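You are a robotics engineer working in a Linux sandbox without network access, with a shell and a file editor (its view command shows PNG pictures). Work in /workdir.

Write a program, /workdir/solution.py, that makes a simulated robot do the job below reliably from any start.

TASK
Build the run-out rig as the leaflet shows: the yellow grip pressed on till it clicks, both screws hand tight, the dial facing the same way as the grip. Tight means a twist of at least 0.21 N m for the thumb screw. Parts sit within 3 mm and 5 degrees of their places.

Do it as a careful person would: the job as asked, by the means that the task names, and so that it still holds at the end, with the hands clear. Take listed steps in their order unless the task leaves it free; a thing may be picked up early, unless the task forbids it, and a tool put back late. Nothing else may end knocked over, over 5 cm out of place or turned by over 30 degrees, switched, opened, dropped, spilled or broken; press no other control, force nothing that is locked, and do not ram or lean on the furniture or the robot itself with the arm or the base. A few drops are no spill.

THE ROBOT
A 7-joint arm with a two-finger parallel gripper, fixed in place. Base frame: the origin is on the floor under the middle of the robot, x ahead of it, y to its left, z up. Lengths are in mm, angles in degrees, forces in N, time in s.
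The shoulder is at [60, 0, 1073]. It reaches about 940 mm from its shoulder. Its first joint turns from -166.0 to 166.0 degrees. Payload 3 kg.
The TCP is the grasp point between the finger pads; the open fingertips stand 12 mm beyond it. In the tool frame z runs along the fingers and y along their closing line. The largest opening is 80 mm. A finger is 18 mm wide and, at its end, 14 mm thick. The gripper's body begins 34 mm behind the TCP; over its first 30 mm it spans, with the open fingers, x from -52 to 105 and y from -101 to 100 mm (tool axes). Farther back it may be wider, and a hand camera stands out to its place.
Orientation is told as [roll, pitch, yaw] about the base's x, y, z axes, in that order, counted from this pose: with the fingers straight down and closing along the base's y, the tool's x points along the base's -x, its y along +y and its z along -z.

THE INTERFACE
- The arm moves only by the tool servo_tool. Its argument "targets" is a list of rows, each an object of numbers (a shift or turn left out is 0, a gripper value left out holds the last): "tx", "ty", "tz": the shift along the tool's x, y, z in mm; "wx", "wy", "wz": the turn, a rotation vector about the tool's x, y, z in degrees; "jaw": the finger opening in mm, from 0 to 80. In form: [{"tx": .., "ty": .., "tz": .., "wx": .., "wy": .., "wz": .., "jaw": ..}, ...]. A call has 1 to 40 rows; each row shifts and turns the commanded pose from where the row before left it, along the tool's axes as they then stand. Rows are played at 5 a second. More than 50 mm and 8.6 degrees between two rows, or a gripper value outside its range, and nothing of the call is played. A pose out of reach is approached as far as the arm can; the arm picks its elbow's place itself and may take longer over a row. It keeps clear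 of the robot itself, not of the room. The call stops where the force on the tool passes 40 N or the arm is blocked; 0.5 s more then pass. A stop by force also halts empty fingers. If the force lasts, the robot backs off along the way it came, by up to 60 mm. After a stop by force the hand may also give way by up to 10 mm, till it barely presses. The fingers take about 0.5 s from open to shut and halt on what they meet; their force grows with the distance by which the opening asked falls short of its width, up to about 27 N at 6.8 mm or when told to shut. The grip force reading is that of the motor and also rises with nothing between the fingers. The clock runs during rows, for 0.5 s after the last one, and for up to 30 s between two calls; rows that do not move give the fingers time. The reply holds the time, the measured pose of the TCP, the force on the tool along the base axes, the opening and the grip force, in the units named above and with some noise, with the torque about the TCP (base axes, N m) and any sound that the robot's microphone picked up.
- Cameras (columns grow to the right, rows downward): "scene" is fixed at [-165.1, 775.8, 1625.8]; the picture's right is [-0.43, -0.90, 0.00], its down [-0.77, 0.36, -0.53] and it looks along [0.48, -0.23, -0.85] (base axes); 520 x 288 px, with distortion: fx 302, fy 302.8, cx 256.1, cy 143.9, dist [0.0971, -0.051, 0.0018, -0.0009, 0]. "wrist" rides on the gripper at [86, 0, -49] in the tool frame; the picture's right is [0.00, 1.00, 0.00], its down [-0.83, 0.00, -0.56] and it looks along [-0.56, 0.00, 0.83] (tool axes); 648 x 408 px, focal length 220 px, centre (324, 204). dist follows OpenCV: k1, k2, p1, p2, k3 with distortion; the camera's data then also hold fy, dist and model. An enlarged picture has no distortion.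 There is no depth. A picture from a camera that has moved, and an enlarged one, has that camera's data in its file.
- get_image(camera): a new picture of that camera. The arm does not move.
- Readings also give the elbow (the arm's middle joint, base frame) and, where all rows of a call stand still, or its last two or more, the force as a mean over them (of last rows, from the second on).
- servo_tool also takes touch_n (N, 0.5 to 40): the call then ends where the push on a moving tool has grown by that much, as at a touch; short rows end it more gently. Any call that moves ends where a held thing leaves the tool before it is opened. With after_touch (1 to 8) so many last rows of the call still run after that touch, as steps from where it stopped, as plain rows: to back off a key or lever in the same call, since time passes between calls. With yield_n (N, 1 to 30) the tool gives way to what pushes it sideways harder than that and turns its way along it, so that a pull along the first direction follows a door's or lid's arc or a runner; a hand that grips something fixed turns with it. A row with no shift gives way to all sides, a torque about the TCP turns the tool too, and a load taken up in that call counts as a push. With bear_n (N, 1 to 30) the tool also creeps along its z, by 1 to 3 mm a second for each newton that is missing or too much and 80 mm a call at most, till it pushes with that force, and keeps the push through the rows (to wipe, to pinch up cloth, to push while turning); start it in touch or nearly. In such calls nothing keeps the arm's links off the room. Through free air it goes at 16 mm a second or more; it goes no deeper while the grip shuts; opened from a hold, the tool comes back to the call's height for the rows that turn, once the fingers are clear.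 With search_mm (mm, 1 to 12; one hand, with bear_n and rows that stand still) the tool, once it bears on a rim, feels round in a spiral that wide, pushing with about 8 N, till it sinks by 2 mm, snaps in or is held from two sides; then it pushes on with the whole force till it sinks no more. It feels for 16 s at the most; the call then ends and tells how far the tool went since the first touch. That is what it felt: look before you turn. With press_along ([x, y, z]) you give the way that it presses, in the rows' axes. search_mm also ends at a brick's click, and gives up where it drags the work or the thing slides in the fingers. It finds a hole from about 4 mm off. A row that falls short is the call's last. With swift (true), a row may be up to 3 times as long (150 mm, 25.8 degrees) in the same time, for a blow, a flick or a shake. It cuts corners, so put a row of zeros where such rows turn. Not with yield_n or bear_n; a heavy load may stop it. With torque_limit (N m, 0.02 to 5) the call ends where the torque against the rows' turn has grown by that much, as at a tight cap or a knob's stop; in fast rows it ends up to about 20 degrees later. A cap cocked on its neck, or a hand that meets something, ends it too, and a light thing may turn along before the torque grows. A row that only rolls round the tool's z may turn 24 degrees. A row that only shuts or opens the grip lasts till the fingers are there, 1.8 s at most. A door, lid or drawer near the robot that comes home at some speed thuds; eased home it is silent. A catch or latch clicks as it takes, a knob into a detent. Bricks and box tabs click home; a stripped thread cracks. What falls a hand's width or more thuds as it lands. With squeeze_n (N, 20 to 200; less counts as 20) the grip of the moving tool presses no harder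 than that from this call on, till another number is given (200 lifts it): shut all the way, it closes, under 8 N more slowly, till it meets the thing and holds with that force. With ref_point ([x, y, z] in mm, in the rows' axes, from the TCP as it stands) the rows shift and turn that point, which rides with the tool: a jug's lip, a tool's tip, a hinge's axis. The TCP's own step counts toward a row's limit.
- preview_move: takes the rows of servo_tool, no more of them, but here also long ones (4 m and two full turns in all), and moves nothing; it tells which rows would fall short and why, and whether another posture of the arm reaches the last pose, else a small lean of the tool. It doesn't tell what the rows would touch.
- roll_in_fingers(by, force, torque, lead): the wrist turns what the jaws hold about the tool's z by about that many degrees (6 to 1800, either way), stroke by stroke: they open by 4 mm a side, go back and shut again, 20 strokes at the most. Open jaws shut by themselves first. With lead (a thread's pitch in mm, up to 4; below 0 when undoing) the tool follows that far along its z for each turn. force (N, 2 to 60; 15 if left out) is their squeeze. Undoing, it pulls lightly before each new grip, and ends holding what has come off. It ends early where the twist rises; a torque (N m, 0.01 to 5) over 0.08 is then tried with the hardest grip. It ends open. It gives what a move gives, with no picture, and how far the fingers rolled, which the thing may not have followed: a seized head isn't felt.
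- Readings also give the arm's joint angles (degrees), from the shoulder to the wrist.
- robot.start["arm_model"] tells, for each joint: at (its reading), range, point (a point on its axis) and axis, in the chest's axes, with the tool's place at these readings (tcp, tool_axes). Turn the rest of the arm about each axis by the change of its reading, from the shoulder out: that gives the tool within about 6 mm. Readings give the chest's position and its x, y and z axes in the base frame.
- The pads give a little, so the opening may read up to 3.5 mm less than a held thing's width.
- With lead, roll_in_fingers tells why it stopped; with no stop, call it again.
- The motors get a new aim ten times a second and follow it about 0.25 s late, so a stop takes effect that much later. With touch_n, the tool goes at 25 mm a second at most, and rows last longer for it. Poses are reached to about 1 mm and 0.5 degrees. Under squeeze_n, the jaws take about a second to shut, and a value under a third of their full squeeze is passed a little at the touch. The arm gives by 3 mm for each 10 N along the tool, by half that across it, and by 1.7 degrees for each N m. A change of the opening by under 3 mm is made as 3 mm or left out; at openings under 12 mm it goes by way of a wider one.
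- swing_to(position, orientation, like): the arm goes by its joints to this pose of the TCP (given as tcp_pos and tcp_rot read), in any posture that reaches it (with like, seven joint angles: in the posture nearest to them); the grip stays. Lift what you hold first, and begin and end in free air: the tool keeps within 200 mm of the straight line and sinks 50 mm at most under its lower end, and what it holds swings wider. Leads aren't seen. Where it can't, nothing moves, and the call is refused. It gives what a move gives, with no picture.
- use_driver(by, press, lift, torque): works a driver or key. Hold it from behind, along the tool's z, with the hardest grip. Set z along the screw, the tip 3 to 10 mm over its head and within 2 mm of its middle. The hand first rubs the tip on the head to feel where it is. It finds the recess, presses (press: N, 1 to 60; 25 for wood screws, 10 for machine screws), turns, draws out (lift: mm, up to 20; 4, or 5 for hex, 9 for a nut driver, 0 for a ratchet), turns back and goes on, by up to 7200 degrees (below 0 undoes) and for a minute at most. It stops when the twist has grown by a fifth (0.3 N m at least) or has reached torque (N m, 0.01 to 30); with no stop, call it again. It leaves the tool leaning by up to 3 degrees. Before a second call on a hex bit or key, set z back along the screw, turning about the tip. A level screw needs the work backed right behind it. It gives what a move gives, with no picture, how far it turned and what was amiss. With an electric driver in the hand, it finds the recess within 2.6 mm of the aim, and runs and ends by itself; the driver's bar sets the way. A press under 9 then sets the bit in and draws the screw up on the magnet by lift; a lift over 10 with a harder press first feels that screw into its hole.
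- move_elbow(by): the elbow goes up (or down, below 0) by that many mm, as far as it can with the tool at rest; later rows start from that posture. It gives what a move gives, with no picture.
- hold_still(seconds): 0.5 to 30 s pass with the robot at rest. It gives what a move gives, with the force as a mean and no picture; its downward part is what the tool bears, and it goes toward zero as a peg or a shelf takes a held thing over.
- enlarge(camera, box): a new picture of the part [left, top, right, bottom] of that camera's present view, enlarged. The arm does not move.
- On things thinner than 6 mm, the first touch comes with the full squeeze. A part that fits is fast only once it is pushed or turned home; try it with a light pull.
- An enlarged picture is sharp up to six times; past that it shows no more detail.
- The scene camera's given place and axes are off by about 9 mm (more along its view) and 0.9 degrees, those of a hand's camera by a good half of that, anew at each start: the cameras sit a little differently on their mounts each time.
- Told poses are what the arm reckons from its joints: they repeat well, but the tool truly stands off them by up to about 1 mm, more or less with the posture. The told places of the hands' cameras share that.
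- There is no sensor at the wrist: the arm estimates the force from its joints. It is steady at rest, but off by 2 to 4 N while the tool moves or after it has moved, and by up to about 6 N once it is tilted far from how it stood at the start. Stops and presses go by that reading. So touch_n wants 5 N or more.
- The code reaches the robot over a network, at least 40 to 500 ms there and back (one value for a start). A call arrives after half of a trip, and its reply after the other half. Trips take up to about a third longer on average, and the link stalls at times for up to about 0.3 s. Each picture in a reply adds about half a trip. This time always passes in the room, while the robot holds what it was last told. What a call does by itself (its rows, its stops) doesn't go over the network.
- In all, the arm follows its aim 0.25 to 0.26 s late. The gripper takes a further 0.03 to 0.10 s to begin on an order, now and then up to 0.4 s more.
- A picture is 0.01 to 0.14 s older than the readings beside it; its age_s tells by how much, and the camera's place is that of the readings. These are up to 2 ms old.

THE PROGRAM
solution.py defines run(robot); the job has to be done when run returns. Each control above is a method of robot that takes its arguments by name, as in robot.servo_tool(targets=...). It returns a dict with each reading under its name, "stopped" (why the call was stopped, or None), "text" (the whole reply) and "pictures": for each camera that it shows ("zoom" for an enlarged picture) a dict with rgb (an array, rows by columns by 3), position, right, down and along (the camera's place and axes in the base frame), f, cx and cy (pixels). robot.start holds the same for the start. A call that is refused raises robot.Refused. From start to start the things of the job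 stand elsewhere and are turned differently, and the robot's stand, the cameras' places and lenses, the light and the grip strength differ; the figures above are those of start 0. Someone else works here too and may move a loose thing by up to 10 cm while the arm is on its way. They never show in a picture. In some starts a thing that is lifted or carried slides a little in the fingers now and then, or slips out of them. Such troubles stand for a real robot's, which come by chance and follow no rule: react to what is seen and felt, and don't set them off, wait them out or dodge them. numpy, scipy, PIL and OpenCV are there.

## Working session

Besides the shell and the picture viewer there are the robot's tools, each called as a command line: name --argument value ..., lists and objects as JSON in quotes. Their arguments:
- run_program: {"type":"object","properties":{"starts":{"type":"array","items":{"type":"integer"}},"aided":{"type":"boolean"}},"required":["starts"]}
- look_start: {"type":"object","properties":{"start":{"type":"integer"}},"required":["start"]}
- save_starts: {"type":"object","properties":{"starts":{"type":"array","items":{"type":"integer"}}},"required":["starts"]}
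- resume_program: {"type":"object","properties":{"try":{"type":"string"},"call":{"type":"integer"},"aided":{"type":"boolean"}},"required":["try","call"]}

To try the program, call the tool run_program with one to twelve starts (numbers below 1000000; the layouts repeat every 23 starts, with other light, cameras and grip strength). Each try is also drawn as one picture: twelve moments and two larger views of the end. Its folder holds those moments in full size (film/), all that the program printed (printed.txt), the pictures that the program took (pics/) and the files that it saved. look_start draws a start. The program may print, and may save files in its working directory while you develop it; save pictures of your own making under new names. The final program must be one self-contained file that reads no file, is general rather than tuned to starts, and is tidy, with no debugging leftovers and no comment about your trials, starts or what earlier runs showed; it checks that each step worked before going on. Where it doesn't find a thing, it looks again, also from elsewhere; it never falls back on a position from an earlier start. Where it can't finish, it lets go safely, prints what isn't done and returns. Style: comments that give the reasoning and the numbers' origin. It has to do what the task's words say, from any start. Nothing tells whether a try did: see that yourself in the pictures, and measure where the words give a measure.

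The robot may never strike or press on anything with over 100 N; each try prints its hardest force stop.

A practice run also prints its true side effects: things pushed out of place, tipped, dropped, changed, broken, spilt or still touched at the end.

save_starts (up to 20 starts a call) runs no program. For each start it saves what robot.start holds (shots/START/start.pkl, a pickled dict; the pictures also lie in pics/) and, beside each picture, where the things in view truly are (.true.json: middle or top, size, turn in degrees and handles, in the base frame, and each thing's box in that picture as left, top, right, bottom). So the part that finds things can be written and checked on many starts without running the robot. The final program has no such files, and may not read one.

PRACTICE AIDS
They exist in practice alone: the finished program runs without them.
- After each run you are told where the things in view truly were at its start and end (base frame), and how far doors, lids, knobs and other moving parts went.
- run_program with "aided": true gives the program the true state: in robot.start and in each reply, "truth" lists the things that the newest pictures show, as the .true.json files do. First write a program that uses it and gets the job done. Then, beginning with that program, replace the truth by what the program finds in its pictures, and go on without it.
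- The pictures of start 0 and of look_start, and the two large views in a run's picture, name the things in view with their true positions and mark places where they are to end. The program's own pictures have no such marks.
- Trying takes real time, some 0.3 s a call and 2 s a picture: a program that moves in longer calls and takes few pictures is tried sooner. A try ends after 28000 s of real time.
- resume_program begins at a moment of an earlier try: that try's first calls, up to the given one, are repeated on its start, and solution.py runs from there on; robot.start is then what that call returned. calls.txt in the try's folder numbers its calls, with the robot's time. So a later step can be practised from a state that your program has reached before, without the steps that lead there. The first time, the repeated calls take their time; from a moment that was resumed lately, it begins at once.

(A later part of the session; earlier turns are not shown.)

```bash
cd /workdir; sed -n 1,290p src/j_job.py
```

```text
# ---------------------------------------------------------------- the job

BAR_AXIS = PLATE + 18 + 6 * np.sqrt(2)      # a 12 mm bar in a square notch
BAR_BUTT = STOP_Y - 8
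PILLAR_FOOT = PLATE - 6
BRIDGE_TOP = PILLAR_FOOT + 52 + 12
SCREW_RUN = 5.0                             # from resting on its thread down to the bridge
# N m. Even a weak grip reaches the first twist; the second adds a margin as far as the fingers hold.
TIGHT, FIRM = 0.22, 0.33

# Where to try again if a part comes down on a rim, in mm across and along the closing line.
# The camera judges the first of these directions less well; the chamfers catch about 1 mm.
PECKS = [(0, 0), (1.4, 0), (-1.4, 0), (0, 1.3), (0, -1.3), (2.8, 0), (-2.8, 0),
         (1.5, 1.5), (-1.5, -1.5), (1.5, -1.5), (-1.5, 1.5)]


class Step:
    """A part and its seat on the base.

    depth is how far short of the seat the part may first touch something, rim how far short of
    it the close fit begins.
    """

    def __init__(self, name, kind, seat, rim, depth=None):
        self.name, self.kind, self.seat, self.rim = name, kind, seat, rim
        # The halts on the way in; they are closer for the grip, which needs their room on the table.
        self.marks = (depth or rim) + np.array([14, 10, 7, 4.5, 2.5]) * (0.7 if kind is GRIP else 1)


STEPS = [Step("rear vee block", VEE, shift(0, VEE_Y[0], PLATE), 9),
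         Step("front vee block", VEE, shift(0, VEE_Y[1], PLATE), 9),
         Step("end stop", STOP, shift(0, STOP_Y, PLATE), 9),
         Step("test bar", BAR, shift(0, BAR_BUTT - 3, BAR_AXIS) @ FACING_FRONT, 8, 18),
         Step("grip", GRIP, shift(0, BAR_BUTT - 134, BAR_AXIS) @ FACING_FRONT, 14, 18),
         Step("first pillar", PILLAR, shift(POST_X, POST_Y, PILLAR_FOOT), 6),
         Step("second pillar", PILLAR, shift(-POST_X, POST_Y, PILLAR_FOOT), 6),
         Step("bridge", BRIDGE, shift(0, POST_Y, BRIDGE_TOP - 12), 7),
         Step("first screw", SCREW, shift(POST_X, POST_Y, PILLAR_FOOT), 59, 64),
         Step("second screw", SCREW, shift(-POST_X, POST_Y, PILLAR_FOOT), 59, 64),
         Step("bush", BUSH, shift(0, POST_Y, BRIDGE_TOP - 11), 11),
         Step("dial", DIAL, shift(0, POST_Y, BRIDGE_TOP + 12 - 37), 23, 37)]
BUILDS_ON = {BAR: (STOP,), GRIP: (STOP, BAR), PILLAR: (PILLAR,), BRIDGE: (PILLAR,), SCREW: (BRIDGE,), DIAL: (BUSH,)}


class Job:
    def __init__(self, robot):
        self.arm, self.scene = Arm(robot), Scene()
        self.look, self.planner = Lookout(self.arm, self.scene), Planner(self.arm.linkage, self.scene)
        self.base = self.scene.base
        self.fitted = {}        # the thing that each step has put in
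        self.done = set()       # the other tasks that are finished
        self.upset = False      # whether a setback has left the hand and the table in doubt

    # ------------------------------------------------------------ measuring

    def slide(self, fitting):
        """The likeliest pose of a part that has slid or swung far, yet is still between the pads."""
        arm, kind, fits = self.arm, self.arm.load.kind, []
        now, tcp = arm.pose @ arm.load.pose, arm.pose[:3, 3]
        view = arm.close_up(carry(now, kind.corners), 30)
        offsets = np.mgrid[-36:37:2, 0:1, -36:37:2].reshape(3, -1).T @ arm.pose[:3, :3].T
        poses = [about(tcp, turn(arm.pose[:3, 1], swing)) @ now for swing in range(-60, 61, 4)]
        scores = np.array([([1, 0.3, 0] @ self.scene.scores(kind, T, offsets, [view], 1.5))
                           * kind.contains(carry(inv(T), tcp - offsets), 4) for T in poses])
        scores -= 1e-3 * np.linalg.norm(offsets, axis=1)
        for _ in range(8):
            k, i = np.unravel_index(scores.argmax(), scores.shape)
            scores[max(k - 1, 0):k + 2, np.linalg.norm(offsets - offsets[i], axis=1) < 5] = 0
            fits.append(fit(kind, shift(*offsets[i]) @ poses[k], [view], **fitting))
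        return max(fits, key=lambda f: f.proof).pose

    def measure_load(self):
        """Measures how the part sits in the fingers, between which it may have slid or swung."""
        arm, load = self.arm, self.arm.load
        now, tcp = arm.pose @ load.pose, arm.pose[:3, 3]
        fitting = dict(doubt=[1.5, 0.4, 1.5, 0.7, 2.5, 0.7], blockers=self.scene.blockers(), axes=arm.pose, pivot=tcp)
        starts = [shift(z=slide) @ about(tcp, turn(arm.pose[:3, 1], swing)) @ now
                  for slide, swing in [(0, 0), (-4, 0), (-8, 0), (4, 0), (0, 4), (0, -4)]]
        found = self.look.measure(load.kind, starts, **fitting)[0]
        if found.proof < 0.62:
            far = self.look.measure(load.kind, [self.slide(fitting)], **fitting)[0]
            # A highlight along bare steel can pass for its outline, so this has to be clearly better.
            found = far if far.proof > 0.5 and far.evidence > found.evidence + 14 else found
        # The bar may point at the camera and show few clean edges, but its vees forgive much.
        seen = found.proof > FAIR or (load.kind is BAR and found.support > 0.45)
        if not seen or abs(arm.width - load.width) > 2:
            raise Setback(f"the {load.kind.name} has shifted in the fingers")
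        load.pose = inv(arm.pose) @ found.pose

    def measure_rig(self):
        """The base's pose as it appears from here: the arm's reckoning differs with its posture."""
        arm, pose = self.arm, self.base.pose
        carried = [(arm.load.kind, arm.pose @ arm.load.pose)] if arm.load else []
        for thing in [self.base] + [t for t in self.scene.all(BRIDGE) if t.seat is not None]:
            seat = UP if thing is self.base else thing.seat
            found = self.look.measure(thing.kind, [pose @ seat], [1, 1, 0.4, 0.1, 0.1, 0.5],
                                      self.scene.blockers(thing) + carried)[0]
            if found.proof > FAIR:
                pose = found.pose @ inv(seat)
            elif found.count > 100:
                raise Setback(f"the {thing.kind.name} is no longer where it was")
        return pose

    def check(self, thing, step, goal):
        """Makes sure that a part sits in its seat, looking from elsewhere too if it seems not to."""
        kind, seat, views = thing.kind, inv(self.base.pose) @ thing.pose, []
        # The bar is free to slide lengthwise; the other parts can stick above their seats.
        out, doubt, play = (-Y, [0.8, 2.5, 0.8], 4) if kind is BAR else (Z, [0.8, 0.8, 2.5], 2.5)
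        for attempt in range(3):
            if attempt:
                self.look.vantage(carry(thing.pose, kind.bulk), 150, views, [thing])
                goal = self.measure_rig() @ seat
            starts = [shift(*self.base.pose[:3, :3] @ out * gap) @ goal for gap in (0, 4, 8, -3)]
            found, colour, view = self.look.measure(kind, starts, doubt + [2, 2, 2], self.scene.blockers(thing),
                                                    axes=self.base.pose)
            views.append(view)
            seen = found.proof > (FAIR if colour > 0.3 else SURE)
            if seen and near(found.pose @ shift(*kind.middle), goal @ shift(*kind.middle), play, 3.5):
                return
        thing.pose = found.pose if seen else None
        raise Setback(f"the {step.name} is not in its seat")

    # ------------------------------------------------------------ taking and leaving

    def come_down(self, tool, thing):
        """Lowers the fingers beside a thing, keeping their tips off the table, where they would jam."""
        arm = self.arm
        tool = shift(z=max(0, 2.3 - finger_room(Relief([]), tool[None], arm.width, 0)[0])) @ tool
        aim = arm.home_in(tool, -Z, (45, 32, 22))
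        if arm.move(aim, step=5, touch_n=8) and (arm.pose - tool)[2, 3] > 2.5:
            raise Setback(f"a finger has met something beside the {thing.kind.name}")

    def grip(self, thing, tool, width, gap):
        """Comes down round a thing with that gap beside each finger, and shuts the fingers on it."""
        arm = self.arm
        arm.jaws(width + 2 * gap)
        self.come_down(tool, thing)
        arm.jaws(0)
        if abs(arm.width - width + 0.7) > 2.5:      # the pads give a little
            if arm.width < 2 and thing.seat is None:
                thing.lose()
            arm.jaws(width + 2 * gap)
            raise Setback(f"the {thing.kind.name} is not between the fingers")

    def take(self, thing, plan):
        """Takes hold of a thing as planned; gives False if a close look calls for another plan."""
        arm, relief = self.arm, self.look.relief()
        hover = shift(z=70) @ levelled(np.array([thing.pose @ plan.grasp]))[0]
        arm.jaws(80 if finger_room(relief, hover[None], 80, 8)[0] > 10 else plan.width + 5)
        arm.travel(hover, relief)
        self.look.confirm(thing)
        relief = self.look.relief()
        (cost,), (gap,), (tool,) = self.planner.approaches(relief, np.array([thing.pose @ plan.grasp]),
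                                                           np.array([plan.width]), thing.askew)
        if np.isinf(cost):
            return False
        if not near(arm.pose, shift(z=70) @ tool, 10, 8):
            arm.travel(shift(z=70) @ tool, relief)
        self.grip(thing, tool, plan.width, gap)
        # The fingers centre and square the part; in their plane it stays where it lay.
        miss = to_six(inv(tool) @ arm.pose) * (1, 0, 1, 0, 1, 0)
        arm.load, thing.pose = Load(thing, inv(plan.grasp @ from_six(miss)), arm.width), None
        return True

    def tool_for(self, goal):
        """The tool pose that puts the held part at the goal; a round part is not spun for that."""
        load = self.arm.load
        if not load.kind.period:
            now = self.arm.pose @ load.pose
            goal = frame(*(swing_onto(now[:3, 2], goal[:3, 2]) @ now)[:3, :3].T, goal[:3, 3])
        return goal @ inv(load.pose)

    def let_go(self, pose, opening):
        arm = self.arm
        arm.load.thing.pose, arm.load = pose, None
        arm.jaws(opening)
        arm.rise(70)
        if finger_room(self.look.relief(), arm.pose[None], 80, 8)[0] > 10:
            arm.jaws(80)        # out of the camera's way

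    def lay_down(self, goal, opening):
        """Lays the held part down for a new grasp."""
        arm = self.arm
        arm.travel(shift(z=40) @ goal @ inv(arm.load.pose), self.look.relief())
        planned = self.tool_for(goal)
        with suppress(Setback):     # it is then laid down by touch alone
            self.measure_load()
        tool = self.tool_for(goal)
        # Whatever has slid, the fingers must not go lower than the table.
        tool[2, 3] += max(0, 1.5 - finger_room(Relief([]), tool[None], arm.width, 0)[0])
        if not arm.move(shift(z=8) @ tool, step=5, touch_n=8):
            arm.move(shift(z=-1) @ tool, step=1.5, touch_n=6)
        pose = tool @ arm.load.pose
        pose[2, 3] -= self.look.relief().room(pose[None], arm.load.kind.corners, 0)[0]
        self.let_go(pose if near(tool, planned, 10, 10) else None, opening)

    def draw_bar(self, block):
        """Draws the bar most of the way out of its block; puts it back and gives False if the block comes along.

        The light block locks on a bar that leans away from its middle, and frees itself from one that
        leans towards it.
        """
        arm, start, hole = self.arm, self.arm.aim, (BAR_HOLE, 0, 30)
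        leaning = about(carry(block.pose, (BAR_HOLE, 0, 17)), turn(block.pose[:3, 1], 1.5)) @ start
        arm.move(leaning, shift(*(20 * Z + 1.5 * block.pose[:3, 0])) @ leaning, step=3)
        found = self.look.measure(WHITE_BLOCK, [shift(z=h) @ block.pose for h in (0, 10, 20)], [2, 2, 3, 1, 2, 1],
                                  [(BAR, arm.pose @ arm.load.pose)], axes=block.pose)[0]
        if carry(found.pose - block.pose, hole)[2] < 7:
            return True
        arm.move(start, step=3, touch_n=10)
        self.let_go(block.pose @ BAR_IN_BLOCK, 30)
        return False

    def drag(self, plan, riders):
        """Slides the held block aside over the table, with whatever stands in it."""
        arm, load = self.arm, self.arm.load
        before = arm.pose @ load.pose
        arm.move(plan.goal @ inv(before) @ arm.aim, step=4)
        for rider in riders:
            rider.pose = arm.pose @ load.pose @ inv(before) @ rider.pose
        self.let_go(arm.pose @ load.pose, plan.release)

    def shove(self, thing):
        """Pushes a part that no grasp reaches out into the open."""
        arm, push = self.arm, self.planner.shove(thing)
        if push is None:
            raise Setback(f"no grasp reaches the {thing.kind.name}")
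        tool, move = push
        arm.jaws(0)
        arm.travel(shift(z=70) @ tool, self.look.relief())
        self.come_down(tool, thing)
        arm.move(shift(z=2) @ move @ arm.aim, step=3, touch_n=10)       # sinking fingers would wedge it on the table
        gone = (arm.pose - tool)[:3, 3] * (1, 1, 0)
        thing.pose = shift(*gone - 8 * unit(gone)) @ thing.pose     # the fingers began 8 mm clear of it
        thing.pose[2, 3] -= self.look.relief(thing).room(thing.pose[None], thing.kind.hull, 0)[0]
        arm.move(shift(*-4 * unit(gone)) @ arm.aim, shift(*70 * Z - 4 * unit(gone)) @ arm.aim, step=12)
        arm.jaws(80)

    # ------------------------------------------------------------ fitting

    def slide_in(self, step, tool, aim, way):
        """Lowers the held part into its seat; gives whether it is in far enough to be let go."""
        arm = self.arm
        for force in (10, 18):      # a chamfer takes the firmer push to draw the part aside
            gap = (tool - arm.pose)[:3, 3] @ way
            if gap < step.rim - 4 or not arm.move(shift(*(4 - step.rim) * way) @ aim, step=1.5, touch_n=force):
                arm.move(shift(*1.5 * way) @ aim, step=1.5 if step.rim < 20 else 3, touch_n=force)
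            gap = (tool - arm.pose)[:3, 3] @ way
            if gap < 2:
                break
        return gap < step.rim - 3

    def press_on(self, step, tool, aim, way):
        """Presses the grip onto the bar till it clicks; gives whether it did.

        That takes about 12 N, at which the end stop leans back on its pins by 5 mm. From about
        17 N on it rides up off them, so the push grows by a millimetre at a time.
        """
        arm, idle, clicked = self.arm, self.arm.force, False
        for ahead in [*range(-17, 0, 3), *range(0, 20)]:
            arm.move(shift(*ahead * way) @ aim, step=1.5, rest=1)
            past, push = (arm.pose - tool)[:3, 3] @ way, (idle - arm.force) @ way
            clicked = any(word in str(arm.reply.get("heard")) for word in ("snap", "click"))
            if clicked or past > 7 or (push > 7 and past < -5):
                break
        if past > 7 and not clicked:
            arm.move(shift(*-step.marks[0] * way) @ aim, step=5)
            raise Setback("the grip does not click")
        # Drawing back to the seat lets the stop stand upright again, with the bar just clear of it.
        for _ in range(4 if clicked else 0):
            past = (arm.pose - tool)[:3, 3] @ way + 0.3
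            if past < 0.5:
                break
            ahead -= max(past, ahead - 3)
            arm.move(shift(*ahead * way) @ aim, step=1.5, rest=1)
        return clicked

    def fit_in(self, step, plan, seat):
        """Carries the held part to its seat and puts it in; gives the seat's pose as it appears there."""
        arm, load, relief = self.arm, self.arm.load, self.look.relief()
        way = self.base.pose[:3, 1] if step.kind is GRIP else -Z
        planned = plan.goal @ inv(load.pose)
        arm.travel(shift(*(18 * Z - step.marks[0] * way)) @ planned, relief)
        self.measure_load()
        goal = self.measure_rig() @ seat
        pecks = PECKS[:2 if step.kind is BAR else None]     # a vee is hard to miss
        for k, peck in enumerate(pecks):
            sides = np.array([np.cross(arm.pose[:3, 1], way), arm.pose[:3, 1]])
```

```bash
cd /workdir; sed -n 290,545p src/j_job.py
```

```text
            sides = np.array([np.cross(arm.pose[:3, 1], way), arm.pose[:3, 1]])
            tool = self.tool_for(shift(*peck @ sides) @ goal)
            if not near(tool, planned, 6, 4) and np.isinf(arm.linkage.cost(relief, tool[None], np.array([arm.width]))[0]):
                raise Setback(f"the {load.kind.name} has shifted too far in the fingers")
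            aim = arm.home_in(tool, way, step.marks, load.pose[:3, 3])
            idle = arm.force
            if (self.press_on if step.kind is GRIP else self.slide_in)(step, tool, aim, way):
                self.let_go(plan.goal, plan.release)
                return goal
            felt = sides @ (arm.force - idle)
            if k == 0 and np.linalg.norm(felt) > 3:     # a chamfer pushes the part towards its seat
                pecks.insert(1, 1.2 * unit(felt))
            arm.move(shift(*-step.marks[0] * way) @ aim, step=5)
            self.measure_load()
        raise Setback(f"the {step.name} does not go in")

    def next_carry(self, step):
        """The thing to carry next for a step, and the plan; it may be a neighbour that is in the way.

        The plan is None if no grasp reaches the part.
        """
        kind, seat = step.kind, self.base.pose @ step.seat
        seats, run_up = [(seat, 0)], -step.marks[0] * self.base.pose[:3, 1] if kind is GRIP else None
        if kind is DIAL:    # it may go in facing any way, at the price of being turned afterwards
            seats += [(seat @ turn(Z, a), 1.5) for a in range(20, 360, 20)]
        parts = sorted((t for t in self.scene.loose() if t.kind is kind), key=lambda t: t.distance(seat[:3, 3]))
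        # One that was dropped may be lying in the seat.
        if not parts or any(t.pose is None and t.last is not None for t in self.scene.all(kind)):
            raise Setback(f"a {kind.name} is not found")
        for part in parts:
            riders = self.scene.riders(part)
            plan = self.planner.transfer(riders[0], []) if riders else self.planner.transfer(part, seats, run_up)
            if plan:
                return (riders or [part])[0], plan
        for part in parts:
            carry_away = self.planner.hindrance(part, seats, run_up)
            if carry_away:
                return carry_away
        return parts[0], None

    def install(self, step):
        """Brings a part to its seat, with as many changes of grasp as that takes."""
        if self.base.pose is None:
            raise Setback("the base plate is not found")
        looked = False
        for _ in range(10):
            thing, plan = self.next_carry(step)
            if plan is None:    # seen from afar, it may only have seemed to lie too close to others
                if looked:
                    self.shove(thing)
                self.look.vantage(carry(thing.pose, thing.kind.bulk), 170, [], [thing])
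                self.look.confirm(thing)
                looked = True
                continue
            riders = self.scene.riders(thing)
            holders = [t for t in self.scene.loose() if t.kind is WHITE_BLOCK and thing in self.scene.riders(t)]
            if not self.take(thing, plan) or (thing.kind is BAR and holders and not self.draw_bar(*holders)):
                continue
            if thing.kind in HOLDERS:
                self.drag(plan, riders)
                continue
            if self.arm.rise(45, step=8):
                raise Setback(f"the {thing.kind.name} does not come up")
            if not plan.final:
                self.lay_down(plan.goal, plan.release)
                continue
            seat = inv(self.base.pose) @ plan.goal
            try:
                goal = self.fit_in(step, plan, seat)
            except Setback:
                goal = plan.goal
                if self.arm.load or step.kind is GRIP or np.hypot(*(carry(goal, step.kind.middle) - thing.last)[:2]) > 10:
                    raise
                self.arm.rise(70)       # it has slipped out right over its seat, and may have fallen into it
                self.arm.jaws(80)
                thing.pose = goal
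            if step.kind is not GRIP:       # its click is its proof; it then moves with the bar
                self.check(thing, step, goal)
            thing.seat, self.fitted[step] = seat, thing
            return
        raise Setback(f"no way was found to carry the {step.name}")

    # ------------------------------------------------------------ working on fitted parts

    def go_over(self, thing, grasps, width, swing):
        """Goes over a fitted part for a grasp that can swing round it; gives the grasp and the base's pose."""
        grasp = self.planner.twist(thing, grasps, width, swing)
        if grasp is None:
            raise Setback(f"no grasp reaches the {thing.kind.name}")
        self.arm.jaws(80)
        self.arm.travel(shift(z=65) @ thing.pose @ grasp, self.look.relief())
        return grasp, self.measure_rig()

    def recheck(self, step):
        """Checks a part that was fitted earlier; if it has left its seat, its step is due again."""
        thing = self.fitted[step]
        self.look.vantage(carry(thing.pose, thing.kind.bulk), 150, [], [thing])
        goal = self.measure_rig() @ thing.seat
        try:
            self.check(thing, step, goal)
        except Setback:
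            thing.seat = None
            del self.fitted[step]
            raise

    def settle_bar(self):
        """Slides the bar by its grip till it lies just clear of the end stop."""
        arm, grip = self.arm, self.fitted[STEPS[4]]
        grasps = [T @ shift(z=9) @ turn(Y, tilt) @ TOOL_DOWN for T in GRIP.twins(UP) for tilt in range(0, 360, 10)]
        for _ in range(4):
            self.look.vantage(carry(grip.pose, GRIP.bulk), 150, [], [grip])
            rig = self.measure_rig()
            seat, way = rig @ grip.seat, rig[:3, 1]
            found = self.look.measure(GRIP, [shift(*way * d) @ seat for d in (0, -4, 4, -8, -12, -16, -20)],
                                      [0.8, 3, 0.5, 0.5, 0.5, 0.5], self.scene.blockers(grip), axes=rig)[0]
            short = (seat - found.pose)[:3, 3] @ way
            if found.proof < FAIR:
                raise Setback("the grip is not seen on the bar")
            if -1 < short < 1.8:
                return
            grip.pose = self.base.pose @ inv(rig) @ found.pose
            grasp, there = self.go_over(grip, grasps, 30, (0, 0))
            self.grip(grip, there @ inv(rig) @ found.pose @ grasp, 30, 8)
            arm.move(shift(*way * (short - 0.3)) @ arm.aim, step=1.5, touch_n=6)
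            grip.pose = self.base.pose @ grip.seat
            arm.jaws(46)
            arm.rise(65)
        raise Setback("the bar does not come to lie at the end stop")

    def tighten(self, step):
        """Runs a screw down and tightens it, holding its head from above."""
        arm, screw = self.arm, self.fitted[step]
        # At this height the fingertips stay 4 mm over the bridge when the screw is home.
        grasps = [shift(z=85) @ turn(Z, a) @ TOOL_DOWN for a in range(0, 360, 20)]
        grasp, rig = self.go_over(screw, grasps, 28, (-110, 110))
        found = self.look.measure(SCREW, [rig @ screw.seat @ shift(z=-d) for d in (0, 3, 5)], [0.5, 0.5, 2, 0.5, 0.5, 0.5],
                                  self.scene.blockers(screw))[0]
        self.grip(screw, shift(z=np.clip((found.pose - rig @ screw.seat)[2, 3], -5, 0)) @ rig @ screw.seat @ grasp, 28, 8)
        for _ in range(4):      # the thread's pitch is 1 mm
            stopped = arm.read(arm.robot.roll_in_fingers(by=900, lead=1, torque=TIGHT))
            if stopped:
                break
        tight = "torque asked" in str(stopped)
        if tight:
            arm.read(arm.robot.roll_in_fingers(by=40, lead=1, torque=FIRM))
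        arm.jaws(44)
        arm.rise(65)
        if not tight:
            raise Setback(f"the {step.name} has not come tight ({stopped})")
        arm.jaws(80)
        screw.pose = self.base.pose @ screw.seat @ shift(z=-SCREW_RUN)
        self.check(screw, step, self.measure_rig() @ screw.seat @ shift(z=-SCREW_RUN))
        screw.seat = screw.seat @ shift(z=-SCREW_RUN)

    def face_dial(self):
        """Turns the dial in its bush till it faces the way of the grip."""
        arm, dial = self.arm, self.fitted[STEPS[-1]]
        # Across the bezel, 7 mm over its middle, so that the palm clears the dial's cap.
        grasps = [shift(0, -4, 78) @ turn(Z, a) @ TOOL_DOWN for a in (90, -90)]
        for _ in range(6):
            swing = -heading(dial.seat[:3, 0])
            if self.planner.twist(dial, grasps, 56, (0, swing)) is None:
                swing /= 2      # the wrist hasn't the range for all of it at once
            grasp, rig = self.go_over(dial, grasps, 56, (0, swing))
            found = self.look.measure(DIAL, [rig @ dial.seat @ turn(Z, a) for a in (0, -10, 10)],
                                      [0.8, 0.8, 1, 1, 1, 8], self.scene.blockers(dial))[0]
            if found.proof < FAIR:
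                raise Setback("the dial is not seen in its bush")
            facing = heading((inv(rig) @ found.pose)[:3, 0])
            if abs(facing) < 2:
                return
            swing += (heading(dial.seat[:3, 0]) - facing + 180) % 360 - 180
            pose = rig @ STEPS[-1].seat @ turn(Z, facing)
            self.grip(dial, pose @ grasp, 56, 8)
            start, axis = arm.aim, pose[:3, 3] + (arm.aim - arm.pose)[:3, 3]
            arm.move(*[about(axis, turn(Z, a)) @ start for a in np.linspace(0, swing, 2 + int(abs(swing) / 7))[1:]])
            dial.seat = STEPS[-1].seat @ turn(Z, facing - rotvec(inv(start) @ arm.pose)[2])
            dial.pose = self.base.pose @ dial.seat
            arm.jaws(72)
            arm.rise(65)
        raise Setback("the dial does not come to face the front")

    # ------------------------------------------------------------ the whole

    def clear_hand(self):
        """Draws the hand up, and lays down whatever it holds."""
        arm = self.arm
        if arm.pose[2, 3] < TABLE + 220:
            arm.rise(60)
        if arm.load:
            goal = self.planner.resting_place(arm.load.thing, arm.load.pose, arm.width)
            if goal is None:    # as it is, then, with its lowest point on the table
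                goal = arm.pose @ arm.load.pose
                corners = carry(goal, arm.load.kind.corners)
                goal = shift(*self.planner.free_spot(arm.load.thing) - [*corners.mean(0)[:2], corners[:, 2].min()]) @ goal
            self.lay_down(goal, arm.width + 18)
        elif arm.width < 70 and finger_room(self.look.relief(), arm.pose[None], 80, 8)[0] > 10:
            arm.jaws(80)

    def recover(self, step, wide):
        """Clears the hand and looks anew after a setback. At the rig, it may have upset what the step builds on."""
        at_rig = self.base.pose is not None and np.hypot(*(self.arm.pose - self.base.pose)[:2, 3]) < 180
        self.clear_hand()
        for earlier in list(self.fitted) if step and at_rig else []:
            if earlier.kind in BUILDS_ON.get(step.kind, ()):
                with suppress(Setback):     # its step is then due again
                    self.recheck(earlier)
        if self.done:
            self.look.refresh(wide)

    def tasks(self):
        """What there is to do, in the leaflet's order, as (name, step or None, action)."""
        tasks = [("finding the parts", None, self.look.take_stock)]
        for step in STEPS:
            tasks.append((f"fitting the {step.name}", step, partial(self.install, step)))
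            if step.kind is GRIP:
                tasks += [("checking the end stop", None, partial(self.recheck, STEPS[2])),
                          ("laying the bar at its stop", None, self.settle_bar)]
            if step is STEPS[9]:
                tasks += [(f"tightening the {s.name}", None, partial(self.tighten, s)) for s in STEPS[8:10]]
        return tasks + [("turning the dial to the front", None, self.face_dial),
                        ("making sure that the bar is still at its stop", None, self.settle_bar)]

    def build(self):
        """Works through the tasks, starting afresh after a setback; gives those that are left undone."""
        setbacks = Counter()
        while True:
            left = [task for task in self.tasks() if task[0] not in self.done and task[1] not in self.fitted]
            if not left or setbacks[left[0][0]] >= 8:
                return [name for name, _, _ in left]
            name, step, action = left[0]
            try:
                if self.upset:
                    self.recover(step, wide=setbacks[name] > 1)
                self.upset = False
                action()
                if step is None:
                    self.done.add(name)
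            except Exception as setback:     # whatever went wrong, the hand is then cleared safely
                print(f"Setback in {name}: {setback}.")
                setbacks[name] += 1
                self.upset = True


def run(robot):
    job = Job(robot)
    left = job.build()
    try:
        job.clear_hand()
    except Exception as setback:
        print(f"Setback in clearing the hand: {setback}.")
    print("Not done: " + ", ".join(left) + "." if left else "The rig is built.")
```

```bash
cd /workdir; cat /tmp/s1.txt /tmp/s2.txt | cut -c1-260; cat dev/h5.py; cat dev/build.py; cat dev/lg.sh
```

```text
14 0 73s 17 bar: black block0>0(0.0) 72>18(3.3) | grip: thumb screw26>26(0.8) black block0>0(0.0) 45>45(5.7) 9>9(0.5)
0 0 29s 16 
2 0 41s 16 
4 0 23s 13 
6 0 23s 13 
8 0 40s 16 grip: black block1>1(0.2) 45>44(5.0) 1>0(0.0)
10 0 39s 15 grip: white block9>9(1.4) 36>54(6.3) 9>9(0.2)
12 0 29s 17 screw: 8>8(4.5) 1>1(4.3) 37>45(1.3)
16 0 26s 13 
18 0 21s 13 
20 0 45s 17 grip: black block0>0(0.0) 45>45(5.5) 0>0(0.0) | screw: 8>8(8.5) 1>1(4.8) 46>36(1.7)
14 1 73s 17 bar: black block0>0(0.0) 72>18(3.8) | grip: thumb screw17>17(0.9) black block0>0(0.0) 45>45(5.6) 0>0(0.3)
0 1 29s 16 no late settle
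2 1 42s 16 
4 1 25s 13 
6 1 24s 13 
8 1 40s 16 grip: black block1>1(0.2) 36>54(5.1) 0>0(0.0)
1 0 33s 16 screw: 17>17(8.6) 8>8(5.5) 37>45(1.4)
3 0 28s 15 
5 0 19s 12 
7 0 26s 14 
9 0 32s 16 
11 0 23s 13 
13 0 27s 13 
15 0 38s 16 grip: pillar0>0(0.0) 45>45(4.9) 0>0(0.0)
17 0 39s 14 
19 0 21s 14 no late settle
21 0 35s 15 
1 1 31s 16 screw: 8>8(7.1) 8>8(5.5) 37>45(1.4)
3 1 28s 14 
5 1 18s 12 
7 1 25s 14 
9 1 33s 16 
11 1 24s 13 
13 1 28s 13 
15 1 47s 16 grip: pillar0>0(0.0) 45>45(4.9) 0>0(0.0) | bridge: shove30/20 0>0(1.7)
17 1 41s 14 
19 1 23s 14 no late settle
# usage: build.py [harness.py] [state.pkl] : concatenates src (+ a practice harness, + a saved state) into solution.py
import glob,sys,base64
s=''.join(open(f).read() for f in sorted(glob.glob('/workdir/src/[a-z]_*.py')))
if len(sys.argv)>1:
    st=base64.b64encode(open(sys.argv[2],'rb').read()).decode() if len(sys.argv)>2 else ''
    s+=f'\n\nSTATE="{st}"\n'+open('/workdir/dev/log.py').read()+open(sys.argv[1]).read()
compile(s,'solution.py','exec'); open('/workdir/solution.py','w').write(s)
#!/bin/bash
# lg.sh RUN [from] [to] : filtered log
sed "s/stops so far[^|]*|\?//" runs/$1/log.txt | awk -F'[][]' -v a=${2:-0} -v b=${3:-99999} '$2>=a && $2<=b' | grep -v '\. servo [0-9]* t .* w [0-9.]* $' | grep -v 'touch_n=10 t .* w [0-9.]* $' | grep -v '\. enlar' | grep -v '\. lag' | sed 's/ cpu [0-9.]*$//; s/  */ /g' | cut -c1-200
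```

```bash
cd /workdir; cp -r src /tmp/src_ctx10; python3 dev/build.py dev/h5.py; cat dev/log.py | head -70
```

```text
import pickle,base64,time,functools
np.set_printoptions(precision=1,suppress=True,linewidth=200)
LOG=open('log.txt','w'); CALLS=[0]; T0=time.time()
def say(*a): print(f'[{CALLS[0]}]',*a,file=LOG,flush=True)
_print=print; LIMIT=[4200]; TRUTH=[]
class Late(BaseException): pass
class Spy:
    def __init__(s,r): s.r=r; s.start=r.start; s.Refused=r.Refused
    def __getattr__(s,n):
        def f(**k):
            if time.time()-T0>LIMIT[0]: raise Late()
            CALLS[0]+=1; rep=getattr(s.r,n)(**k); TRUTH[:]=rep.get('truth') or TRUTH
            if 'tcp_pos' in rep:
                extra=[l for l in rep['text'].split('\n') if not l.split(':')[0] in ('clock','tcp_pos','tcp_rot','force','mean force','torque','width','grasp_force','joint angles','elbow','chest position','chest axes') and not l.startswith(('joints allow','stops so far'))]
                ex='|'.join(extra).replace("the force on the tool changed by as much as was asked; the commanded pose now lies on the row's line, as far along as the tool got",'TOUCH')
                say('      .',n[:5],len(k.get('targets',[])),*[f'{a}={b:.3g}' for a,b in k.items() if a not in('targets','like','position','orientation')],'t',rep['clock'],'p',rep['tcp_pos'],'F',rep['force'],'w',rep['width'],ex[:400])
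            return rep
        return f
_init=Arm.__init__
def init(s,robot): _init(s,Spy(robot))
Arm.__init__=init
_read=Arm.read
def read(s,reply,aims=()):
    r=_read(s,reply,aims)
    if len(aims)==1:
        lag=to_six(inv(aims[0])@s.pose)
        if np.abs(lag[:3]).max()>3 or np.abs(lag[3:]).max()>1: say('      . lag',lag,'q',s.joints.round())
    return r
Arm.read=read
def save(name,job):
    arm,scene=job.arm,job.scene
    pickle.dump(dict(fix=arm.mount_fix,tones=scene.tones,outline=scene.outline,things=[(t.pose,t.seat) for t in scene.things],call=CALLS[0],
        done=job.done,fitted={STEPS.index(k):scene.things.index(t) for k,t in job.fitted.items()}),open(f'{name}.pkl','wb')); say('SAVED',name,f'real {time.time()-T0:.0f} cpu {time.process_time():.0f}')
def restore(job):
    arm,scene=job.arm,job.scene
    d=pickle.loads(base64.b64decode(STATE)); arm.mount_fix=d['fix']; scene.tones=d['tones']; scene.outline=d['outline']; CALLS[0]=d['call']
    for t,(p,s) in zip(scene.things,d['things']): t.pose,t.seat=p,s
    job.done=d.get('done',set()); job.fitted={STEPS[k]:scene.things[i] for k,i in d.get('fitted',{}).items()}
def show(view,items,tag='',blockers=()):
    im=view.rgb[:,:,::-1].copy()
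    for shape,T in items:
        for u,v in view.edges(shape,T,blockers)[1]: cv2.circle(im,(int(round(u*16)),int(round(v*16))),10,(255,0,255),-1,cv2.LINE_AA,4)
    cv2.putText(im,f'{CALLS[0]} {tag}',(4,396),0,.7,(0,255,255),2); cv2.imwrite(f'o{CALLS[0]:03d}.jpg',im)
    pickle.dump((cv2.imencode('.jpg',view.rgb[:,:,::-1],[1,96])[1],view.pose,view.f,view.centre,getattr(view,'tool',None),[(k.name,T) for k,T in items],[(k.name,T) for k,T in list(blockers)+view.blockers]),open(f'v{CALLS[0]:03d}.pkl','wb'))
_measure=Lookout.measure
def measure(s,kind,starts,doubt,blockers,**o):
    f,c,v=_measure(s,kind,starts,doubt,blockers,**o); A=o.get('axes',starts[0]); piv=o.get('pivot',carry(starts[0],kind.middle))
    L=frame(*A[:3,:3].T,piv); show(v,[(kind,f.pose)],f'{kind.name} {f.proof:.2f} {c:.2f}',blockers)
    say('  measure','held' if 'pivot' in o else '',kind.name,f'pf {f.proof:.2f} n {f.count} col {c:.2f}',to_six(inv(L)@f.pose@inv(starts[0])@L)); return f,c,v
Lookout.measure=measure
_confirm=Lookout.confirm
def confirm(s,thing):
    cu=s.arm.close_up; last=[]; m0=thing.middle
    def flush():
        if last and thing.pose is not None:
            n,v=last.pop(); m,f=s.scene.rate(thing,[thing.pose],[v])[0]; c=CALLS[0]; CALLS[0]=n
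            show(v,[(thing.kind,thing.pose)],f'confirm {m:.2f} {f.proof:.2f}',s.scene.blockers(thing)); say('  confirm',thing.kind.name,f'merit {m:.2f} pf {f.proof:.2f} n {f.count}',thing.middle-m0,thing.pose[:3,2]); CALLS[0]=c
        elif last: n,v=last.pop(); show(v,[(thing.kind,P0)],'lost',s.scene.blockers(thing))
    def close_up(*a):
        flush(); v=cu(*a); last.append((CALLS[0],v)); return v
    s.arm.close_up=close_up; P0=thing.pose
    try: return _confirm(s,thing)
    finally: del s.arm.close_up; flush()
Lookout.confirm=confirm
_place=Lookout.place
def place(s,thing,views):
    r=_place(s,thing,views)
    if r: m,f=s.scene.rate(thing,[thing.pose],views)[0]
    say('  place',thing.kind.name,(thing.middle.round().tolist(),thing.pose[:3,2].round(1).tolist(),f'{m:.2f} {f.proof:.2f}') if r else 'NOT FOUND'); return r
Lookout.place=place
```

run_program --starts '[60,62,61,56]'

```text
start 60: the program ran to its end; ended at 1052 s after 433 calls; force stops 0; side effects: none; picture: runs/032_start60/film.png
truly, at the start (base frame, mm): rig base middle [573.0, 415.0, 754.0], turned 44.0 degrees; vee block middle [186.0, 446.0, 756.0], turned -148.0 degrees; vee block middle [445.0, 486.0, 756.0], turned 113.0 degrees; end stop middle [105.0, 520.0, 759.0], turned 105.0 degrees; test bar middle [380.0, 656.0, 818.0], turned -42.0 degrees; bridge pillar middle [478.0, 267.0, 769.0], turned 40.0 degrees; bridge pillar middle [249.0, 649.0, 769.0], turned -33.0 degrees; gauge bridge middle [519.0, 239.0, 746.0], turned -163.0 degrees; brass bush middle [170.0, 614.0, 751.0], turned -165.0 degrees; dial gauge middle [772.0, 339.0, 750.0], turned 86.0 degrees; turning grip middle [82.0, 610.0, 749.0], turned 56.0 degrees; thumb screw middle [837.0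, 181.0, 749.0], turned 70.0 degrees; thumb screw middle [669.0, 178.0, 749.0], turned -56.0 degrees; dial block middle [717.0, 283.0, 761.0], turned -43.0 degrees
truly, at the end (base frame, mm): bridge pillar middle [249.0, 649.0, 769.0], turned -33.0 degrees; brass bush middle [170.0, 614.0, 751.0], turned -165.0 degrees; dial gauge middle [772.0, 337.0, 750.0], turned 84.0 degrees; turning grip middle [82.0, 610.0, 749.0], turned 56.0 degrees; thumb screw middle [837.0, 181.0, 749.0], turned 70.0 degrees; thumb screw middle [669.0, 178.0, 749.0], turned -56.0 degrees; pillar block middle [436.0, 605.0, 755.0], turned -42.0 degrees
Setback in fitting the grip: no grasp reaches the grip.
Setback in fitting the grip: no grasp reaches the grip.
Setback in fitting the grip: no grasp reaches the grip.
Setback in fitting the grip: no grasp reaches the grip.
Setback in fitting the grip: no grasp reaches the grip.
Setback in fitting the grip: no grasp reaches the grip.
Setback in fitting the grip: no grasp reaches the grip.
Setback in fitting the grip: no grasp reaches the grip.
Not done: fitting the grip, checking the end stop, laying the bar at its stop, fitting the first pillar, fitting the second pillar, fitting the bridge, fitting the first screw, fitting the second screw, tightening the first screw, tightening the second screw, fitting the bush, fitting the dial, turning the dial to the front, making sure that the bar is still at its stop.

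start 62: the program ran to its end; ended at 1008 s after 469 calls; force stops 0; side effects: none; picture: runs/032_start62/film.png
truly, at the start (base frame, mm): rig base middle [595.0, 58.0, 754.0], turned -5.0 degrees; vee block middle [529.0, 257.0, 756.0], turned 3.0 degrees; vee block middle [819.0, 114.0, 756.0], turned 7.0 degrees; end stop middle [728.0, 145.0, 759.0], turned 47.0 degrees; test bar middle [703.0, 423.0, 818.0], turned -82.0 degrees; bridge pillar middle [635.0, 335.0, 769.0], turned 159.0 degrees; bridge pillar middle [806.0, 411.0, 769.0], turned 102.0 degrees; gauge bridge middle [772.0, 36.0, 746.0], turned -15.0 degrees; brass bush middle [815.0, 32.0, 763.0], turned -129.0 degrees; dial gauge middle [474.0, -124.0, 750.0], turned 78.0 degrees; turning grip middle [547.0, 426.0, 749.0], turned 73.0 degrees; thumb screw middle [820.0, -115.0, 749.0], turned 1.0 degrees; thumb screw middle [641.0, -304.0, 749.0], turned 100.0 degrees; dial block middle [670.0, -187.0, 761.0], turned -111.0 degrees
truly, at the end (base frame, mm): rig base middle [595.0, 58.0, 754.0], turned -6.0 degrees; vee block middle [598.0, 88.0, 776.0], turned -6.0 degrees; vee block middle [590.0, 17.0, 776.0], turned 174.0 degrees; test bar middle [592.0, 37.0, 786.0], turned 174.0 degrees; bridge pillar middle [649.0, 47.0, 783.0], turned -103.0 degrees; bridge pillar middle [540.0, 58.0, 783.0], turned -109.0 degrees; gauge bridge middle [594.0, 53.0, 812.0], turned -6.0 degrees; brass bush middle [594.0, 53.0, 818.0], turned 113.0 degrees; dial gauge middle [594.0, 53.0, 846.0], turned -6.0 degrees; turning grip middle [585.0, -32.0, 786.0], turned -6.0 degrees; thumb screw middle [649.0, 47.0, 793.0], turned 45.0 degrees; thumb screw middle [539.0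, 58.0, 793.0], turned 118.0 degrees; dial block middle [670.0, -187.0, 761.0], turned -111.0 degrees
Setback in fitting the bridge: the bridge has slipped out of the fingers.
The rig is built.

start 61: the program ran to its end; ended at 1053 s after 465 calls; force stops 0; side effects: none; picture: runs/032_start61/film.png
truly, at the start (base frame, mm): rig base middle [310.0, 347.0, 754.0], turned 131.0 degrees; vee block middle [176.0, 513.0, 756.0], turned 88.0 degrees; vee block middle [32.0, 473.0, 756.0], turned 79.0 degrees; end stop middle [195.0, 445.0, 759.0], turned -65.0 degrees; test bar middle [158.0, 632.0, 818.0], turned -42.0 degrees; bridge pillar middle [364.0, 441.0, 769.0], turned 36.0 degrees; bridge pillar middle [118.0, 360.0, 769.0], turned 94.0 degrees; gauge bridge middle [458.0, 311.0, 746.0], turned 54.0 degrees; brass bush middle [346.0, 600.0, 751.0], turned 158.0 degrees; dial gauge middle [667.0, 344.0, 750.0], turned -177.0 degrees; turning grip middle [406.0, 168.0, 749.0], turned -117.0 degrees; thumb screw middle [504.0, 410.0, 749.0], turned -140.0 degrees; thumb screw middle [688.0, 287.0, 749.0], turned -162.0 degrees; dial block middle [602.0, 228.0, 761.0], turned -45.0 degrees
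truly, at the end (base frame, mm): rig base middle [310.0, 347.0, 754.0], turned 131.0 degrees; vee block middle [286.0, 326.0, 776.0], turned -49.0 degrees; vee block middle [341.0, 374.0, 776.0], turned -49.0 degrees; end stop middle [264.0, 306.0, 779.0], turned -49.0 degrees; test bar middle [326.0, 361.0, 786.0], turned -49.0 degrees; bridge pillar middle [350.0, 309.0, 783.0], turned -35.0 degrees; bridge pillar middle [277.0, 392.0, 783.0], turned 63.0 degrees; gauge bridge middle [314.0, 350.0, 812.0], turned 131.0 degrees; brass bush middle [314.0, 350.0, 818.0], turned -50.0 degrees; dial gauge middle [313.0, 350.0, 846.0], turned 131.0 degrees; turning grip middle [378.0, 407.0, 786.0], turned 131.0 degrees; thumb screw middle [277.0, 391.0, 793.0], turned -170.0 degrees; thumb screw middle [350.0, 309.0, 793.0], turned 117.0 degrees; leaflet middle [528.0, 630.0, 873.0], turned -47.0 degrees; pillar block middle [215.0, 582.0, 755.0], turned -42.0 degrees; dial block middle [602.0, 228.0, 761.0], turned -45.0 degrees
The rig is built.

start 56: the program ran to its end; ended at 1954 s after 748 calls; force stops 0; side effects: rig bush on the floor; picture: runs/032_start56/film.png
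truly, at the start (base frame, mm): rig base middle [527.0, 533.0, 754.0], turned -142.0 degrees; vee block middle [348.0, 552.0, 756.0], turned -12.0 degrees; vee block middle [185.0, 730.0, 756.0], turned 141.0 degrees; end stop middle [140.0, 700.0, 759.0], turned 83.0 degrees; test bar middle [316.0, 721.0, 818.0], turned -46.0 degrees; bridge pillar middle [435.0, 740.0, 769.0], turned -146.0 degrees; bridge pillar middle [257.0, 825.0, 769.0], turned -110.0 degrees; gauge bridge middle [360.0, 385.0, 746.0], turned 132.0 degrees; brass bush middle [443.0, 397.0, 751.0], turned 112.0 degrees; dial gauge middle [725.0, 399.0, 750.0], turned -117.0 degrees; turning grip middle [317.0, 625.0, 749.0], turned -48.0 degrees; thumb screw middle [552.0, 299.0, 749.0], turned -113.0 degrees; thumb screw middle [639.0, 152.0, 749.0], turned -159.0 degrees
truly, at the end (base frame, mm): rig base middle [527.0, 533.0, 754.0], turned -142.0 degrees; vee block middle [546.0, 508.0, 776.0], turned 38.0 degrees; vee block middle [502.0, 565.0, 776.0], turned 38.0 degrees; end stop middle [565.0, 484.0, 779.0], turned -142.0 degrees; test bar middle [514.0, 549.0, 786.0], turned 38.0 degrees; bridge pillar middle [481.0, 503.0, 783.0], turned 20.0 degrees; bridge pillar middle [567.0, 570.0, 783.0], turned 168.0 degrees; gauge bridge middle [524.0, 537.0, 812.0], turned -142.0 degrees; dial gauge middle [725.0, 399.0, 750.0], turned -117.0 degrees; turning grip middle [472.0, 604.0, 786.0], turned 38.0 degrees; thumb screw middle [481.0, 503.0, 793.0], turned 77.0 degrees; thumb screw middle [567.0, 571.0, 793.0], turned 64.0 degrees; leaflet middle [657.0, 727.0, 873.0], turned -45.0 degrees; dial block middle [708.0, 334.0, 761.0], turned -45.0 degrees; pillar block middle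 [345.0, 706.0, 755.0], turned -71.0 degrees
Setback in fitting the first screw: the bridge is no longer where it was.
Setback in fitting the bush: the bush has slipped out of the fingers.
Setback in fitting the bush: a bush is not found.
Setback in fitting the bush: a bush is not found.
Setback in fitting the bush: a bush is not found.
Setback in fitting the bush: a bush is not found.
Setback in fitting the bush: a bush is not found.
Setback in fitting the bush: a bush is not found.
Setback in fitting the bush: a bush is not found.
Not done: fitting the bush, fitting the dial, turning the dial to the front, making sure that the bar is still at its stop.
```

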